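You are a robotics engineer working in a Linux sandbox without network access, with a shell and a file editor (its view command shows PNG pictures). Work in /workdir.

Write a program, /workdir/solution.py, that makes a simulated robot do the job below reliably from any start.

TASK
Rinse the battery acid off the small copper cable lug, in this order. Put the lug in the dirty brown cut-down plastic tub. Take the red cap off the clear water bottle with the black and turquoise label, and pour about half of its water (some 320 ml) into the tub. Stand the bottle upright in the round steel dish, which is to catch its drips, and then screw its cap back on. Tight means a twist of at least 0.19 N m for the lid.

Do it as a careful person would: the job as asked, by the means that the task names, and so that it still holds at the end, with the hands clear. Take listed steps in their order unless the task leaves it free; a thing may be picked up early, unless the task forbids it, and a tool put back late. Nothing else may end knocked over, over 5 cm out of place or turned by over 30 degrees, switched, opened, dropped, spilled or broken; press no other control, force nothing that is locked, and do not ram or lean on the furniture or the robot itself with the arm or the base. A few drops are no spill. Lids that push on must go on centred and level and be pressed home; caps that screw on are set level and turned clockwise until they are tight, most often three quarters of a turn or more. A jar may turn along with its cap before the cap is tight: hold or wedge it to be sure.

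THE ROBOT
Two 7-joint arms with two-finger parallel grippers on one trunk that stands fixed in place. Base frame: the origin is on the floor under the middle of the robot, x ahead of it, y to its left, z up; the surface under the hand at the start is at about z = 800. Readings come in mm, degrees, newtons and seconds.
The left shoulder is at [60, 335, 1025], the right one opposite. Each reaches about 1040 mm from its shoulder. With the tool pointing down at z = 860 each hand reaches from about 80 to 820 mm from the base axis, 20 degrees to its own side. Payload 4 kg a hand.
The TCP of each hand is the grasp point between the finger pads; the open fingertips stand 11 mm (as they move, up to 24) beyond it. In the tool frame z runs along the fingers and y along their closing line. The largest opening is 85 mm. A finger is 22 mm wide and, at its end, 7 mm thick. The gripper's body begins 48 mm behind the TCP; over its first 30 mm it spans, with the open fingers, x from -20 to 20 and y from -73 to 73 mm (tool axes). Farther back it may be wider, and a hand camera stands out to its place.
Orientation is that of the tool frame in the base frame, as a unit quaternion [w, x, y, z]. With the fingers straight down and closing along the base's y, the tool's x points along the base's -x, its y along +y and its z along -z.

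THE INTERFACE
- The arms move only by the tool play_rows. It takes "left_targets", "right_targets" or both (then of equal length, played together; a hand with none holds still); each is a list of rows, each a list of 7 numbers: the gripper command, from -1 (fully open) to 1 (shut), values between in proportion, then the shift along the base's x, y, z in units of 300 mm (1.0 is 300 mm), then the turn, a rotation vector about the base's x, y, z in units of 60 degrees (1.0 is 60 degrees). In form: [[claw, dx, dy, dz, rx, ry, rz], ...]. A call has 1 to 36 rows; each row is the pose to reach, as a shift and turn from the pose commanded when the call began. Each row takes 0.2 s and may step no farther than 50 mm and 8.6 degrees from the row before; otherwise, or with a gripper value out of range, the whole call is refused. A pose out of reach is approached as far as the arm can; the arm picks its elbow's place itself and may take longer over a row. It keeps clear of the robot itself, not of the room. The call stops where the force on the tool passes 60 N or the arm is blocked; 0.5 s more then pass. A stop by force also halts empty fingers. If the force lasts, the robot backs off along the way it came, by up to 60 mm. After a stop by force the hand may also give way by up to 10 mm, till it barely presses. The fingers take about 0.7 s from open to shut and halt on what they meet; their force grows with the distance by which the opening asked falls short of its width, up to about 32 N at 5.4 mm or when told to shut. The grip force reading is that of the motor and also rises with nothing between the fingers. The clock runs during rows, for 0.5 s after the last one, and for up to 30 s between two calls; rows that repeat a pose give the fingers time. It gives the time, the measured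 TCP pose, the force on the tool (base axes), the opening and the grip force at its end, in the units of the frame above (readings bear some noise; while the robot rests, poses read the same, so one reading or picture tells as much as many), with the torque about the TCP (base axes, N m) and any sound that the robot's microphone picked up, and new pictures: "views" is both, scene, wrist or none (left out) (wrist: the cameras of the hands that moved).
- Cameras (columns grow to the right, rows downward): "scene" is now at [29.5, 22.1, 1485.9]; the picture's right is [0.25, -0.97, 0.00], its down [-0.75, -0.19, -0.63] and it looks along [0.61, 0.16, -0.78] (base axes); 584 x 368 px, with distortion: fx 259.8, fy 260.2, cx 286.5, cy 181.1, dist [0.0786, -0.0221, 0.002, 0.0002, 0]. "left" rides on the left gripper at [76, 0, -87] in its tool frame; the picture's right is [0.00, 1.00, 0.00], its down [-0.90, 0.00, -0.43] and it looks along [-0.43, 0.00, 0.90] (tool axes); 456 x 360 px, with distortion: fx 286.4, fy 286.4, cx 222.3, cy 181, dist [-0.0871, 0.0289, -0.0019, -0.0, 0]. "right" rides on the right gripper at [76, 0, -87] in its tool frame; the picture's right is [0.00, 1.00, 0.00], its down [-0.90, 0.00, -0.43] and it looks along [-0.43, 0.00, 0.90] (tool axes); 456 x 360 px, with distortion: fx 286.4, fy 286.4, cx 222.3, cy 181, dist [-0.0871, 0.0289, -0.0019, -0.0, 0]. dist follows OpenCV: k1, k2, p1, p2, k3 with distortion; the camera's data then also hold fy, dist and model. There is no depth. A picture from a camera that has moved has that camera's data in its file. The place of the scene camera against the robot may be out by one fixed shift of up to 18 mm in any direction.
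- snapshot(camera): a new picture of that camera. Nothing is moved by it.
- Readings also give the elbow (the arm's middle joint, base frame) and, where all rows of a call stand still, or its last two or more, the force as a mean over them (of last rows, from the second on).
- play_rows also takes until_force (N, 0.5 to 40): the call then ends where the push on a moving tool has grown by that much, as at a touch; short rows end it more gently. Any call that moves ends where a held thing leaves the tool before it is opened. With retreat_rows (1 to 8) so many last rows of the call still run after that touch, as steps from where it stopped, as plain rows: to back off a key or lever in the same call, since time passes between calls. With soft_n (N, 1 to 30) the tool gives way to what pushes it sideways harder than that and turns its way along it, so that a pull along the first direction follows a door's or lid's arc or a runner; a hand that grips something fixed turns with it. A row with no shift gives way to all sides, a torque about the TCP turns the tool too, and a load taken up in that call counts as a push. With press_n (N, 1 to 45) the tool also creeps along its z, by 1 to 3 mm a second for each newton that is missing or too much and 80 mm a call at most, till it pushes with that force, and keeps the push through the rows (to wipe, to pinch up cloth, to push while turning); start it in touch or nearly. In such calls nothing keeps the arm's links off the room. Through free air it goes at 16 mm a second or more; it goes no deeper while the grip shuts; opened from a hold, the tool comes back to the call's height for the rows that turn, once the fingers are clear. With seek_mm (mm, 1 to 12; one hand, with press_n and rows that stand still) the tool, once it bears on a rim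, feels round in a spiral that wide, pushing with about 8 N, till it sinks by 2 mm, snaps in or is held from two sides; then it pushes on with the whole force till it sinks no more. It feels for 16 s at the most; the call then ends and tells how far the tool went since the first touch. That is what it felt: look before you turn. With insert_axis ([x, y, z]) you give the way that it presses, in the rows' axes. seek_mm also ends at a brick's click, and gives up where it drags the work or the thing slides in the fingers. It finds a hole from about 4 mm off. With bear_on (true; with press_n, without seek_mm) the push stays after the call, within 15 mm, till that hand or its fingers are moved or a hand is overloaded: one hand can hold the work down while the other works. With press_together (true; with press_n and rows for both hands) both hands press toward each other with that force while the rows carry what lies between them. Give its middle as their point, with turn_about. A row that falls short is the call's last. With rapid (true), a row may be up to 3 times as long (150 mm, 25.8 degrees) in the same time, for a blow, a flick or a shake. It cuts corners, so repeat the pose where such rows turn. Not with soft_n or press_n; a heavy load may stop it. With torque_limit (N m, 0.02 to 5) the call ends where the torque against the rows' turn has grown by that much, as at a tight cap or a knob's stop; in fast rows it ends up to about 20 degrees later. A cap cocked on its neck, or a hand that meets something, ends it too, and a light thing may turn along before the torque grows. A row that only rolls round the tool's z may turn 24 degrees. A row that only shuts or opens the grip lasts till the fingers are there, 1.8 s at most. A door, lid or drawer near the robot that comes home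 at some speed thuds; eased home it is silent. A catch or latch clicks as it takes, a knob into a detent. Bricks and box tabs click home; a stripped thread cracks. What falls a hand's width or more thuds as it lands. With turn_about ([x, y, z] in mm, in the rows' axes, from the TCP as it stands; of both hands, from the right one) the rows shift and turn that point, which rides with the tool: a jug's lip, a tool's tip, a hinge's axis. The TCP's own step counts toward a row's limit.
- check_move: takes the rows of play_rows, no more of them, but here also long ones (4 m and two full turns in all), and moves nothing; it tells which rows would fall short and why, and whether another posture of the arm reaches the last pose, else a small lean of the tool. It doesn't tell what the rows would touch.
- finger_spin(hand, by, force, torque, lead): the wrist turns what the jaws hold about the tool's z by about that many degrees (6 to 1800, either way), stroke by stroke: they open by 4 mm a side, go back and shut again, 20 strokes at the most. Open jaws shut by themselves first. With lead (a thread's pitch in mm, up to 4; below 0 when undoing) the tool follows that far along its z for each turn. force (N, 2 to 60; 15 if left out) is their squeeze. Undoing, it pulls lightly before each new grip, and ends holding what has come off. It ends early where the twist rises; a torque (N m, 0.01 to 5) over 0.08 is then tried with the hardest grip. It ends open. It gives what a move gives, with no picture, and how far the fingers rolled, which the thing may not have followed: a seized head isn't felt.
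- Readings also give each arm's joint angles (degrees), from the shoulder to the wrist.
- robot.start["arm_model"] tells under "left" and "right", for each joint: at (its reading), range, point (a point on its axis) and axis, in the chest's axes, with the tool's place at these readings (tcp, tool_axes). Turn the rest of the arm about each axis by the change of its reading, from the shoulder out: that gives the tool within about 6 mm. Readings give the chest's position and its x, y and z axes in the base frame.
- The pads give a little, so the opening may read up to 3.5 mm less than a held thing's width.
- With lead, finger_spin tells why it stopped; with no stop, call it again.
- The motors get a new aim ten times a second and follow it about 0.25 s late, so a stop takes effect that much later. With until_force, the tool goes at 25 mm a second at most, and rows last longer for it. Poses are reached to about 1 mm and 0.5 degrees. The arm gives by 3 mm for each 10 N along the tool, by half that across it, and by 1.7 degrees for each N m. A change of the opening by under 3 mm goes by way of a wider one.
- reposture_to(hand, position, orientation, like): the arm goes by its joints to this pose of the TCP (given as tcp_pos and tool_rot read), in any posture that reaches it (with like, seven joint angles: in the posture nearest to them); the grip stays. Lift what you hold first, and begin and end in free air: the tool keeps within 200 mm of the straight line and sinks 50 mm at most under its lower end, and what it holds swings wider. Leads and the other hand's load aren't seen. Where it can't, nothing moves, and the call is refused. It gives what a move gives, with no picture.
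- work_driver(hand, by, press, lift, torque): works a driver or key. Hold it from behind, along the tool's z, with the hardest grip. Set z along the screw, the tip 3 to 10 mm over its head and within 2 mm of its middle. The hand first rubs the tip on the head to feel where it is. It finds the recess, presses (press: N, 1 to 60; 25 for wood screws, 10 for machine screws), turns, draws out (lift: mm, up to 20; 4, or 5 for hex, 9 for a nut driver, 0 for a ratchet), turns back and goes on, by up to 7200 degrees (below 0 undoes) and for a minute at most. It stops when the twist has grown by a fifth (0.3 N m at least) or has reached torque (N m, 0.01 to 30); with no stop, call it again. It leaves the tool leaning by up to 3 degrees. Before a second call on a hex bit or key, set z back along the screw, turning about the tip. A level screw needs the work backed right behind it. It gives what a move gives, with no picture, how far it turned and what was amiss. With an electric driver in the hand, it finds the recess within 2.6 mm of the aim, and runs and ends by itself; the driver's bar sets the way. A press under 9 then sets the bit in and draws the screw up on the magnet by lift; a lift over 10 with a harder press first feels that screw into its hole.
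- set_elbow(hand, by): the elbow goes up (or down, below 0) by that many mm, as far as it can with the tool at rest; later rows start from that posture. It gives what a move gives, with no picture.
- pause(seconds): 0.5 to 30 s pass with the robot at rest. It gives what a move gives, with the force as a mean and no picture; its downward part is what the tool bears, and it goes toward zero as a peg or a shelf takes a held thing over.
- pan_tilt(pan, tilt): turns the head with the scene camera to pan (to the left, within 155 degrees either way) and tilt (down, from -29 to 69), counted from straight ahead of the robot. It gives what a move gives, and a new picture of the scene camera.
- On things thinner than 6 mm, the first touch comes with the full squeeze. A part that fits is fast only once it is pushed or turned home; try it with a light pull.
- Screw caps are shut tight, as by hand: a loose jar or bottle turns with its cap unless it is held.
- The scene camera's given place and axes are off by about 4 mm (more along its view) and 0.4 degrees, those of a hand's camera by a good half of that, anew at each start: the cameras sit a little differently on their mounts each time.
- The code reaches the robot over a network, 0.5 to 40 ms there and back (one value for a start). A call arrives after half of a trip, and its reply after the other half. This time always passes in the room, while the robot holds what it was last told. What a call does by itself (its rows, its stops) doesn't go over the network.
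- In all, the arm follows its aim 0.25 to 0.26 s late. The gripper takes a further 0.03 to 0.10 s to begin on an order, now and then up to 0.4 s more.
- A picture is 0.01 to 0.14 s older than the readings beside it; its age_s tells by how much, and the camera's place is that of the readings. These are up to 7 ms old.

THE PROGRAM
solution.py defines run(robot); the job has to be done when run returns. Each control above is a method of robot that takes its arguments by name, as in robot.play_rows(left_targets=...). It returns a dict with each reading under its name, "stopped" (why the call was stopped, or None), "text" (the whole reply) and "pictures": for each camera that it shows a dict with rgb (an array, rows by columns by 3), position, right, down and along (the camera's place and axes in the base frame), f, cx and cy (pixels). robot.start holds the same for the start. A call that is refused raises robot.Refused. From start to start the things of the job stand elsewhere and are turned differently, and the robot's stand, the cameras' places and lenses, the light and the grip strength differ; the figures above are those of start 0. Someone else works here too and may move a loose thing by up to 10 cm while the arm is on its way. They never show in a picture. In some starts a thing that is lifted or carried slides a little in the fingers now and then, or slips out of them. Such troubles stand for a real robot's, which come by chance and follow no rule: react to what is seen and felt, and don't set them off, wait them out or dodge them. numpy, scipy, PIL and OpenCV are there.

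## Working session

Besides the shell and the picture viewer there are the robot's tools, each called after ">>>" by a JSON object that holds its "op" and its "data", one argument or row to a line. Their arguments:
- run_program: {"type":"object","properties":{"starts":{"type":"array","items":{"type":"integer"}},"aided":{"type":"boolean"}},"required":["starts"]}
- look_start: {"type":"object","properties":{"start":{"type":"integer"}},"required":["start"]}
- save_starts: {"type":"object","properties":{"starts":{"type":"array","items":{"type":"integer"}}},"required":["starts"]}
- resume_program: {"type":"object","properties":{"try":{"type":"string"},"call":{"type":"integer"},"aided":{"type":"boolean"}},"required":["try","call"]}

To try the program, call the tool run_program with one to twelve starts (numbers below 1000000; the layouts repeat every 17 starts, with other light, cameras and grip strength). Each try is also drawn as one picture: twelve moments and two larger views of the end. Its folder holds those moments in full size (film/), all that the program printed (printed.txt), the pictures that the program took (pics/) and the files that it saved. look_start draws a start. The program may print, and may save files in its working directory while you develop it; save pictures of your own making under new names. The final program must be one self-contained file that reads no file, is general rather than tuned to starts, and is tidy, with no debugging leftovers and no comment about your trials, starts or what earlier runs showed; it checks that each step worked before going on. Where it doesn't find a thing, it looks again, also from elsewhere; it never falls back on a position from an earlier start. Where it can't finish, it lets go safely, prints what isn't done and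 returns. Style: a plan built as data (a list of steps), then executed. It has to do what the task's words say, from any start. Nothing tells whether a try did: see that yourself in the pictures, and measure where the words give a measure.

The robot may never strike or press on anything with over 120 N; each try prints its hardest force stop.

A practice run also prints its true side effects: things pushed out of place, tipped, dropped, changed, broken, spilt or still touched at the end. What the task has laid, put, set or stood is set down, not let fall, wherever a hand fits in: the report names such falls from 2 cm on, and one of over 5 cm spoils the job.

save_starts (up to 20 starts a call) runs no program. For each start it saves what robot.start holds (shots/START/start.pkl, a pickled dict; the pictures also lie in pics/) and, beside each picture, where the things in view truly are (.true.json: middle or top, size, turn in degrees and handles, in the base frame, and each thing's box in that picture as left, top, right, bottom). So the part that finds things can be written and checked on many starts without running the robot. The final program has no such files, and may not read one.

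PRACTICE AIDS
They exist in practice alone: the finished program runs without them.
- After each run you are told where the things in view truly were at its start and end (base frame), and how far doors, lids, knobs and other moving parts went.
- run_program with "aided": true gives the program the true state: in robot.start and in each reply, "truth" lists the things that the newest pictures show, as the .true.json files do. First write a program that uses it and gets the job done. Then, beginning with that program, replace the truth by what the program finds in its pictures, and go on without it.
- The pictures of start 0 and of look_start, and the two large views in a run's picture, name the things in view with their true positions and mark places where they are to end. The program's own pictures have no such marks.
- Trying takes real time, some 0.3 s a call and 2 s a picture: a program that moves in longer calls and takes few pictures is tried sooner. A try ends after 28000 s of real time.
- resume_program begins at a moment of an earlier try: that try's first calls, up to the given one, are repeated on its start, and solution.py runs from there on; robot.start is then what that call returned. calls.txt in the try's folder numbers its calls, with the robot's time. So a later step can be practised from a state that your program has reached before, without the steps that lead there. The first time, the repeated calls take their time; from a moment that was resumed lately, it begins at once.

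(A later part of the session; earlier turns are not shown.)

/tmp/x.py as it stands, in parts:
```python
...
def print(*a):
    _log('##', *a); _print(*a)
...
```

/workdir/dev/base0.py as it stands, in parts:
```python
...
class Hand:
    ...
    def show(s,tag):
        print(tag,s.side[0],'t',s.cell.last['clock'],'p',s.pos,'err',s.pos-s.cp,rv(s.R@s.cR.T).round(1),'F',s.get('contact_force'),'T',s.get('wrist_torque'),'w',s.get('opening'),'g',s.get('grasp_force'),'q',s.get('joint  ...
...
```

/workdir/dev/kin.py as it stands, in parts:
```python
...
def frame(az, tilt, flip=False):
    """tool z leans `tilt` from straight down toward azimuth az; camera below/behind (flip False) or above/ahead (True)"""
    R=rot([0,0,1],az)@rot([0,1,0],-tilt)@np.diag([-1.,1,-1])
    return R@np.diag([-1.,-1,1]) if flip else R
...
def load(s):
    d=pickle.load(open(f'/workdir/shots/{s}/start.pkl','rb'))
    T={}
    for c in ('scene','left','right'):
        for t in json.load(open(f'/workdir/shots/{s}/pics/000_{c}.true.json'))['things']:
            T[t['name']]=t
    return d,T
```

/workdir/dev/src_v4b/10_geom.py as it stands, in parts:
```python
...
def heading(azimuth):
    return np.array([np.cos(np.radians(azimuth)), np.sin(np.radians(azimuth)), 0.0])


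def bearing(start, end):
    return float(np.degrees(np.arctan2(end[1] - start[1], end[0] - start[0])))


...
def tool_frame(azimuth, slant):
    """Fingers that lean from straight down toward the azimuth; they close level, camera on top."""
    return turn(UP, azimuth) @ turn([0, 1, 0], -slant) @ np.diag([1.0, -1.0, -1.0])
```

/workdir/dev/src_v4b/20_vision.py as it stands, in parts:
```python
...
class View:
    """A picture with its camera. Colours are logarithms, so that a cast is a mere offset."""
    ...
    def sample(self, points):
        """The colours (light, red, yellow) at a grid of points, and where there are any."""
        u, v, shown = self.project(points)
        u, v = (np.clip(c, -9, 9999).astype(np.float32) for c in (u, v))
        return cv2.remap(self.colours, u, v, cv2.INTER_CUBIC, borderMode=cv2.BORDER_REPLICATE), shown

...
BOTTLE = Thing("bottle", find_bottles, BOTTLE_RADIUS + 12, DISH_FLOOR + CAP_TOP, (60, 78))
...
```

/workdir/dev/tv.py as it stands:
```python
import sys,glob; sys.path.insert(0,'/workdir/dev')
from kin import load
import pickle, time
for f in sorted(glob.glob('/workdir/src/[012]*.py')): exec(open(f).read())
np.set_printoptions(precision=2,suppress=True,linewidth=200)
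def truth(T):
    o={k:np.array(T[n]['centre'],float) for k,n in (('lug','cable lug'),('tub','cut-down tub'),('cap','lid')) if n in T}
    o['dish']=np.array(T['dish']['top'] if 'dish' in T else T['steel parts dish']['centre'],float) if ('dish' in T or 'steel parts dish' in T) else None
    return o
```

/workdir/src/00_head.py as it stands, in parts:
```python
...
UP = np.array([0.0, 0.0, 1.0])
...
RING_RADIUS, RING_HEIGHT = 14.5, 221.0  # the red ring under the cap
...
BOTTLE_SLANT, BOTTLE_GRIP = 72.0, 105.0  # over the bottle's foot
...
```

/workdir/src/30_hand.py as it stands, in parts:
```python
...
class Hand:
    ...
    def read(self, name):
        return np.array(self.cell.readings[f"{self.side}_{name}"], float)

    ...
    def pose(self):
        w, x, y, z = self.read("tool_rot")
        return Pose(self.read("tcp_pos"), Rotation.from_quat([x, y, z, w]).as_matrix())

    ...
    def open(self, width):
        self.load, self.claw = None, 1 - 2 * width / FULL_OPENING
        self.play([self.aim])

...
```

```bash
cd /workdir
cat > dev/show.sh <<'E'
#!/bin/bash
# show.sh RUN from-pattern to-pattern [keep-names]
sed -E 's/ T\[[^]]*\]//; s/np.float64//g; s/ e\[[^]]*\]//; s/ q\[[^]]*\]//; s/; the commanded pose.*//; s/ +/ /g' /workdir/runs/$1/log.txt | awk -v a="$2" -v b="$3" '$0~a{p=1} p&&$0~b{exit} p' | python3 -c "
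import sys,re
keep='${4:-bottle}'.split(',')
for l in sys.stdin:
    if ' snap ' in l: l=' '.join(l.split()[:4])+' '+'; '.join(m for m in re.findall(r'\w+ \[[^]]*\] y\S+ t\w+',l) if m.split()[0] in keep)
    print(l.rstrip()[:190])"
E
chmod +x dev/show.sh; dev/show.sh 020_start2 "= lift the bottle" "take hold" bottle,tub; echo; dev/show.sh 020_start29 "= lift the bottle" "= take hold" bottle; dev/show.sh 020_start29 "= set the cap on" "stand the cap up" lid | tail -8;  dev/show.sh 020_start29 "stand the cap up" "xxx" lid | grep -E "snap|spot" | head -8
```

```text
===== lift the bottle
 132.2 play_r l 7 p[ 478.9 521.5 1100.6] w50.2/0 F[-0.6 -0.7 0. ]
 135.7 play_r l 15 p[ 456.1 114.7 1231.5] w50.2/0 F[ 0.4 -0.1 0.5]
 137.8 play_r r 5 p[471.2 171.2 931.1] w70.6/28 F[-0.5 0.1 -7.2]
 140.7 play_r r 9 p[ 470.1 171.3 1028.6] w70.0/19 F[ 0. 0.8 -6.5]
140.7 snap 15 right tub [428. -43. 837.] y106.0 t0; bottle [471. 173. 978.] y-112.0 t1
 gauge right 0.0 true 66.6
[141s/140] lift_bottle True
===== pour half of the water into the tub
140.7 snap 16 right tub [428. -43. 837.] y106.0 t0; bottle [471. 173. 978.] y-112.0 t1
 gauge right 0.0 true 66.6
 146.3 pause r {'seconds': 5} p[ 470.2 171.3 1028.5] w70.0/19 F[ 0.8 0.1 -7. ]
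 150.5 play_r r 18 p[ 300.8 -91.9 1027.3] w70.0/20 F[ 0.8 0. -6.7]
150.5 snap 17 right tub [433. -56. 837.] y114.0 t0; bottle [301. -90. 976.] y-82.0 t1
 gauge right 0.0 true 67.3
150.5 snap 18 left tub [433. -56. 837.] y114.0 t0; bottle [300. -90. 976.] y-82.0 t1
150.5 snap 19 left tub [433. -56. 837.] y114.0 t0; bottle [300. -89. 976.] y-82.0 t1
 spot tub (array([433.5, -53.8, 872. ]), 1.31, 0, 'upright') ERR [0.5 2.2] shift [0.6 0.6 0.3]
 151.7 play_r r 2 p[ 303.4 -101.1 1027.9] w70.0/20 F[-0.9 -0.6 -7.1]
151.7 snap 20 right tub [433. -56. 837.] y114.0 t0; bottle [303. -99. 977.] y-82.0 t1
 gauge right 0.0 true 66.9
 156.2 play_r r 19 p[ 306. -100.2 934.9] w70.0/20 F[ 0.2 -0.5 -6.3]
156.2 snap 21 left tub [433. -56. 837.] y114.0 t0; bottle [ 264. -113. 909.] y-77.0 t60
 gauge left 0.0 true 66.9
156.2 snap 22 left tub [433. -56. 837.] y114.0 t0; bottle [ 264. -113. 909.] y-77.0 t60
 158.7 play_r r 9 p[ 295.4 -104.5 909.8] w70.7/20 F[-0.1 -1.2 -7.1]
 161.7 play_r r 12 p[ 293.4 -104.2 914.1] w70.7/20 F[-0.5 -0.3 -6. ]
 164.2 pause r {'seconds': 2} p[ 293.4 -104. 914.6] w70.7/20 F[-0.5 0.2 -6.1]
 165.4 play_r r 3 p[ 293.2 -104.4 917.4] w70.1/20 F[ 0.1 -0.2 -4.5]
 167.9 pause r {'seconds': 2} p[ 293.3 -104.4 917.8] w70.3/19 F[-0.6 0.1 -4. ]
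 168.9 play_r r 2 p[ 294.1 -104.1 920. ] w70.3/20 F[ 0.7 -0.3 -4.1]
 171.4 pause r {'seconds': 2} p[ 294.2 -104. 920.1] w69.9/19 F[ 0.1 -0.4 -4.3]
 172.2 play_r r 1 p[ 294. -104.1 921.3] w69.9/19 F[ 0.4 -0.3 -4.6]
 174.7 pause r {'seconds': 2} p[ 294. -104.1 921.3] w69.9/20 F[-0.9 0.2 -3.8]
 177.2 play_r r 10 p[ 305.7 -100.5 934.2] w69.9/20 F[ 0.2 0.1 -3.2]
 179.7 play_r r 19 p[ 305.7 -101.7 971.9] w63.9/0 F[ 0.2 0. -0.3]
 > heard: thud
 > stopped in row 10 (right hand): the held thing left the tool
## Tried to pour half of the water into the tub, but the bottle slipped out of the fingers.
===== lift the bottle

===== lift the bottle
 139.4 play_r l 7 p[ 479.9 480.7 1100.5] w49.9/0 F[-0.1 -0.4 0.7]
 142.0 play_r l 10 p[ 421.9 231.2 1229.8] w49.9/0 F[-0.4 1. -0.3]
 143.5 play_r r 5 p[514.8 208.3 928.8] w69.0/27 F[-0.8 0. -3.8]
 145.8 play_r r 9 p[ 516.1 208.9 1026.6] w69.1/23 F[-0.8 0.3 -6.7]
145.8 snap 18 right bottle [ 516. 210. 1019.] y5.0 t0
 gauge right 0.0 true 23.6
[146s/143] lift_bottle True
===== pour half of the water into the tub
145.8 snap 19 right bottle [ 516. 210. 1019.] y5.0 t0
 gauge right 0.0 true 23.6
 151.3 pause r {'seconds': 5} p[ 515.9 209.1 1026.4] w69.1/23 F[ 0. 0.1 -7. ]
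 155.3 play_r r 17 p[ 289.2 20.1 1028.2] w69.1/24 F[-0.2 0.2 -7.2]
155.3 snap 20 right bottle [ 289. 21. 1021.] y34.0 t0
 gauge right 0.0 true 23.2
155.3 snap 21 left bottle [ 289. 21. 1021.] y34.0 t0
 159.6 play_r r 19 p[290. 22. 932.5] w69.5/24 F[-0.6 -0.6 -6.6]
159.6 snap 22 left bottle [284. 20. 929.] y47.0 t60
 gauge left 27.5 true 23.2
 164.0 play_r r 19 p[ 289.2 20.5 1026.6] w69.3/23 F[-0.1 -0.2 -6.3]
## Tried to pour half of the water into the tub, but the bottle has slid in the fingers.
164.0 snap 23 right bottle [ 289. 21. 1019.] y35.0 t1
 gauge right 27.5 true 23.6
===== lift the bottle
 164.9 play_r r 2 p[ 289. 20.9 1028.8] w69.3/23 F[-1.1 -0.3 -6.8]
 168.8 play_r r 17 p[ 515.8 209.4 1028.5] w69.3/23 F[-0.2 0.1 -6.5]
168.8 snap 24 right bottle [ 516. 210. 1021.] y5.0 t0
 gauge right 27.5 true 23.5
 170.4 play_r r 5 p[514.4 209.4 966.6] w69.3/23 F[-0.5 0.6 -6.4]
 173.3 play_r r 20 {'until_force': 3.5} p[515.7 209.4 929. ] w69.3/22 F[-0.7 -0.4 -4. ]
 > stopped in row 12 (right hand): the force on the tool changed by as much as was asked
 174.3 play_r r 10 {'until_force': 3.5} p[515.6 209.7 928.9] w69.3/23 F[-0.1 1.2 -2.2]
 > stopped in row 2 (right hand): the force on the tool changed by as much as was asked
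174.3 snap 25 right bottle [516. 210. 922.] y5.0 t0
 gauge right 27.5 true 22.9
 175.2 play_r r 1 p[515.8 209.7 929.2] w85.3/0 F[ 0.3 -0.8 0. ]
 176.2 play_r r 2 p[516. 209.3 905.5] w85.3/0 F[-0.1 0.3 -0.3]
 177.9 play_r l 5 p[ 460.1 362.4 1229.5] w49.9/0 F[ 0.5 -0.1 -0.3]
177.9 snap 26 left bottle [515. 210. 921.] y5.0 t0
 spot bottle (array([ 514.6, 211.1, 1043. ]), 0.64, 0, 'upright') ERR [-0.4 1.1] shift [-1.4 -1. -0.8]
 178.8 play_r r 2 p[514.6 211.2 905.3] w85.3/0 F[ 0.1 0.2 -0.1]
 179.8 play_r r 1 p[514.6 211.2 905.3] w78.0/0 F[0.3 0.6 0. ]
 181.2 play_r r 1 p[514.9 210.9 905.8] w70.7/13 F[ 1.2 -0.8 0.8]
 182.6 play_r r 1 p[513.9 211.6 905.7] w69.4/23 F[-0.5 0.1 2.6]
 183.3 play_r r 1 p[514. 211.6 905.7] w68.4/33 F[-1.4 -0.3 3.3]
183.3 snap 27 left bottle [514. 212. 921.] y5.0 t0
 spot bottle (array([ 512.9, 212.5, 1043. ]), 0.65, 0, 'upright') ERR [-1.1 0.5] shift [-1.4 -1. -0.8]
 184.8 play_r l 5 p[ 421.5 230.9 1229. ] w49.9/0 F[0.3 0.9 0.9]
 186.4 play_r r 5 p[514.5 210.6 929.9] w68.4/33 F[-0.4 -1.2 -6.6]
 188.7 play_r r 9 p[ 514.4 211.1 1026.6] w68.4/33 F[-0.3 -0.1 -6.2]
188.7 snap 28 right bottle [ 514. 211. 1042.] y5.0 t0
 gauge right 0.0 true 0.6
[189s/195] lift_bottle True
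 192.6 play_r r 17 p[ 288.4 20.9 1027.4] w68.4/32 F[ 0.9 0.1 -6.5]
192.6 snap 29 right bottle [ 289. 20. 1036.] y35.0 t2
 gauge right 0.0 true 7.4
192.6 snap 30 left bottle [ 289. 20. 1036.] y35.0 t2
 197.0 play_r r 19 p[290.1 21.4 933.7] w68.4/33 F[-1. -0.6 -6.8]
197.0 snap 31 left bottle [295. 21. 937.] y47.0 t60
 gauge left 8.5 true 10.5
 197.9 play_r r 2 p[297. 24. 938.3] w68.4/33 F[-0.7 0.2 -7.6]
197.9 snap 32 left bottle [302. 23. 941.] y47.0 t60
 200.3 play_r r 9 p[286.8 20.3 910.6] w68.8/33 F[-0.7 0.1 -7. ]
 203.2 play_r r 12 p[285.7 19.6 913.5] w68.8/33 F[-0.3 0.6 -5.9]
 205.7 pause r {'seconds': 2} p[285.7 19.6 913.7] w68.8/34 F[ 0. 0. -4.5]
 206.8 play_r r 3 p[286.3 20.2 918. ] w68.8/33 F[ 0.2 0.4 -5.5]
 209.3 pause r {'seconds': 2} p[286.3 20.2 918. ] w68.2/33 F[ 0.4 0.5 -4.4]
 210.2 play_r r 2 p[286.6 20.1 921.1] w68.2/33 F[-0.7 0.1 -3.4]
 212.7 pause r {'seconds': 2} p[286.5 20.1 921.2] w68.2/33 F[-0.4 -0.5 -3.1]
 213.4 play_r r 1 p[286.6 20.1 921.5] w68.2/33 F[-0.2 -0.3 -4.4]
 215.9 pause r {'seconds': 2} p[286.6 20.1 921.5] w68.2/33 F[ 0.1 -0.6 -3.8]
 218.4 play_r r 10 p[296.7 24.5 937.3] w68.2/33 F[-0.7 0.2 -4.3]
 222.8 play_r r 19 p[ 287.6 20.6 1027.7] w68.2/32 F[-0.1 0.2 -4.3]
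 228.3 pause r {'seconds': 5} p[ 287.7 20.7 1027.6] w68.2/32 F[-0.5 -0.3 -4.4]
## About 319 ml are in the tub.
[228s/505] pour True
===== stand the bottle in the dish
228.3 snap 33 right bottle [ 288. 19. 1033.] y35.0 t3
 gauge right 8.5 true 10.6
 230.6 play_r l 9 p[ 595.6 418.9 1228.5] w49.9/0 F[-0.6 0.6 0.2]
230.6 snap 34 left bottle [ 288. 19. 1033.] y35.0 t3
 spot dish (array([674.3, 279.5, 841. ]), 0.92, 0, 'upright') ERR [-0.7 0.5] shift [-1.4 -1. -0.8]
 236.4 play_r r 26 p[ 673.2 278.4 1026.6] w68.2/33 F[-0.1 0.1 -2.6]
236.4 snap 35 right bottle [ 672. 276. 1032.] y-10.0 t3
 gauge right 8.5 true 10.6
236.4 snap 36 left bottle [ 672. 276. 1032.] y-10.0 t3
 237.8 play_r r 4 p[673.2 278.5 978.2] w68.2/32 F[-0.3 -0.4 -3.8]
 241.2 play_r r 19 {'until_force': 3.5} p[674.5 279. 931.2] w68.2/32 F[-0.1 0.3 -2.2]
 > stopped in row 15 (right hand): the force on the tool changed by as much as was asked
 242.3 play_r r 7 {'until_force': 3.5} p[674.4 278.9 931.2] w68.2/33 F[ 0.3 0.1 -1.9]
 > stopped in row 2 (right hand): the force on the tool changed by as much as was asked
242.3 snap 37 right bottle [673. 277. 937.] y-10.0 t3
 gauge right 8.5 true 10.2
242.3 snap 38 left bottle [673. 277. 937.] y-10.0 t3
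 243.2 play_r r 1 p[673.8 279.6 931.1] w85.1/0 F[-0.2 0.4 0. ]
 244.2 play_r r 2 p[673.2 280.2 918.9] w85.1/0 F[0.6 0. 0.8]
244.2 snap 39 left bottle [677. 284. 935.] y-9.0 t0
[244s/532] stand_bottle_in_dish True
 263.5 play_r l 4 p[462.5 486.3 865.4] w34.3/36 F[ 0.4 0.2 -0.5]
 264.4 play_r l 2 p[462.2 486.9 900.8] w34.3/36 F[0.1 0.2 0. ]
[264s/563] pick_up_cap True
 268.0 play_r l 17 p[ 655.5 407.2 1080.7] w0.1/29 F[-0.2 -0.4 0.3]
 > heard: thud
 > stopped in row 16 (left hand): the held thing left the tool
## Tried to set the cap on the neck, but the cap slipped out of the fingers.
===== pick up the cap
282.8 snap 44 left
 spot cap None ERR None shift [-1.4 -1. -0.8]
286.2 snap 45 scene lid [441. 526. 811.] y-126.0 t0
287.4 snap 46 left lid [441. 526. 811.] y-126.0 t0
 spot cap (array([439.3, 526.9, 814. ]), 0.57, 178, 'upright') ERR [-1.7 0.9] shift [-1.4 -1. -0.8]
290.5 snap 47 left lid [441. 526. 811.] y-126.0 t0
 spot cap (array([440.4, 525.5, 814. ]), 0.78, -102, 'upright') ERR [-0.6 -0.5] shift [-1.4 -1. -0.8]
316.1 snap 48 left lid [510. 441. 811.] y-84.0 t0
```

View /workdir/runs/020_start2/film.png

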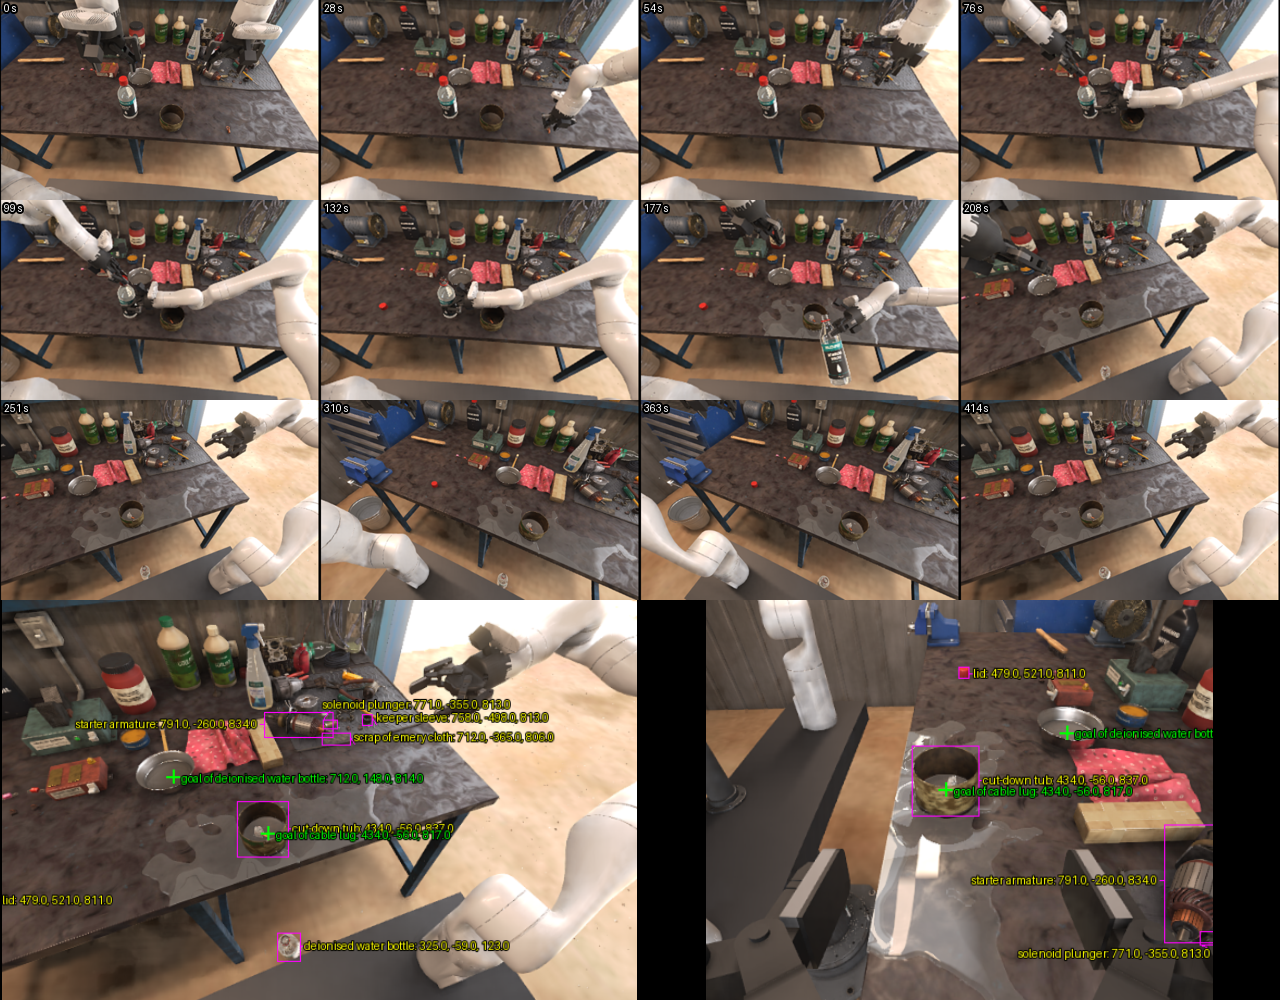

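```bash
cd /workdir && cat > dev/t_gauge.py <<'E'
exec(open('dev/tv.py').read())
from collections import namedtuple
Pose=namedtuple('Pose','position frame')
def rise2(view,pose,lo):
    upright = pose.frame @ tool_frame(0, BOTTLE_SLANT).T
    facing = bearing((0, 0), (view.position - pose.position) @ upright)
    rises = np.arange(lo, 135.0, 0.5)
    arcs = np.array([[RING_RADIUS * heading(facing + a) + rise * UP for a in range(-20, 21, 4)] for rise in rises])
    colours, shown = view.sample(pose.position + arcs @ upright.T)
    line = ndimage.white_tophat(np.median(colours[..., 1] * shown, axis=1), 25)
    return 116-rises[line > 0.7 * line.max()].mean(), line.max()
rows=[]
for d in sorted(glob.glob('runs/0[12][0-9]_start*')):
    if int(d[5:8])<14: continue
    f0=None
    for f in sorted(glob.glob(d+'/snap_*pkl')):
        if not any(k in f for k in ('lift_b','pour','stand_b','hold_b')) or 'scene' in f: continue
        s=pickle.load(open(f,'rb')); st=s['state']; F=st['right_grasp_force']
        if F<3: continue
        if 'hold_b' in f: f0=F; continue
        t=s['truth'].get('bottle')
        if not t or t['centre'][2]<700: continue
        w,x,y,z=st['right_tool_rot']; P=Pose(np.array(st['right_tcp_pos']),Rotation.from_quat([x,y,z,w]).as_matrix())
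        true=16-(tool_frame(0,72)@P.frame.T@(np.array(t['centre'])-P.position))[2]
        v=View(s['pic']); cam='left' if '_left_' in f else 'right'; v.position+=0
        tilt=np.degrees(np.arccos((P.frame@tool_frame(0,72).T)[2,2]))
        if cam=='left' and tilt<30: continue
        rows.append((cam,true,*rise2(v,P,15),F/f0 if f0 else np.nan,f[5:]))
for cam in ('right','left'):
    R=[r for r in rows if r[0]==cam]; print(cam,len(R))
    for lo,hi in ((-9,5),(5,15),(15,22),(22,30),(30,45),(45,60),(60,99)):
        Q=[r for r in R if lo<=r[1]<hi]
        if Q: 
            seen=[r for r in Q if r[3]>0.55]
            print(f' slide {lo}-{hi}: n={len(Q)} seen={len(seen)} err',np.percentile([r[2]-r[1] for r in seen],[0,50,100]) if seen else '', 'peak',np.percentile([r[3] for r in Q],[0,50,100]),'force ratio',np.nanpercentile([r[4] for r in Q],[0,5,50,100]))
    print(' bad:',[(r[5],round(r[1]),round(r[2]),round(float(r[3]),2)) for r in R if r[3]>0.55 and abs(r[2]-r[1])>9][:8])
E
python3 dev/t_gauge.py
```

```text
right 398
 slide -9-5: n=306 seen=0 err  peak [0.04 0.14 0.34] force ratio [0.66 0.7  0.97 1.45]
 slide 5-15: n=33 seen=0 err  peak [0.03 0.14 0.31] force ratio [0.54 0.54 0.73 1.11]
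 slide 15-22: n=39 seen=0 err  peak [0.07 0.16 0.2 ] force ratio [0.73 0.75 0.87 0.99]
 slide 22-30: n=13 seen=7 err [-0.45  0.35  0.55] peak [0.13 1.12 1.31] force ratio [0.77 0.77 0.92 1.03]
 slide 45-60: n=3 seen=3 err [5.6  5.8  5.95] peak [1.26 1.28 1.29] force ratio [0.83 0.83 0.83 0.85]
 slide 60-99: n=4 seen=4 err [2.64 3.29 4.09] peak [1.08 1.13 1.2 ] force ratio [0.71 0.71 0.72 0.75]
 bad: []
left 79
 slide -9-5: n=66 seen=66 err [-1.98  1.58  6.58] peak [0.68 0.94 1.11] force ratio [0.72 0.74 1.   1.05]
 slide 5-15: n=8 seen=8 err [-5.87  1.62  7.07] peak [0.66 0.92 1.01] force ratio [0.61 0.64 0.86 1.11]
 slide 15-22: n=1 seen=1 err [2.61 2.61 2.61] peak [0.83 0.83 0.83] force ratio [0.96 0.96 0.96 0.96]
 slide 22-30: n=2 seen=2 err [0.32 1.42 2.53] peak [0.84 0.88 0.93] force ratio [0.81 0.82 0.88 0.96]
 slide 60-99: n=2 seen=2 err [-7.46 -5.78 -4.1 ] peak [0.59 0.59 0.59] force ratio [0.75 0.75 0.75 0.75]
 bad: []
```

```bash
cd /workdir && ls && wc -l src/*
```

```text
dev
mk.sh
pics
runs
shots
solution.py
src
start0
view
   56 src/00_head.py
   55 src/10_geom.py
  304 src/20_vision.py
  292 src/30_hand.py
  628 src/40_steps.py
   60 src/50_plan.py
 1395 total
```

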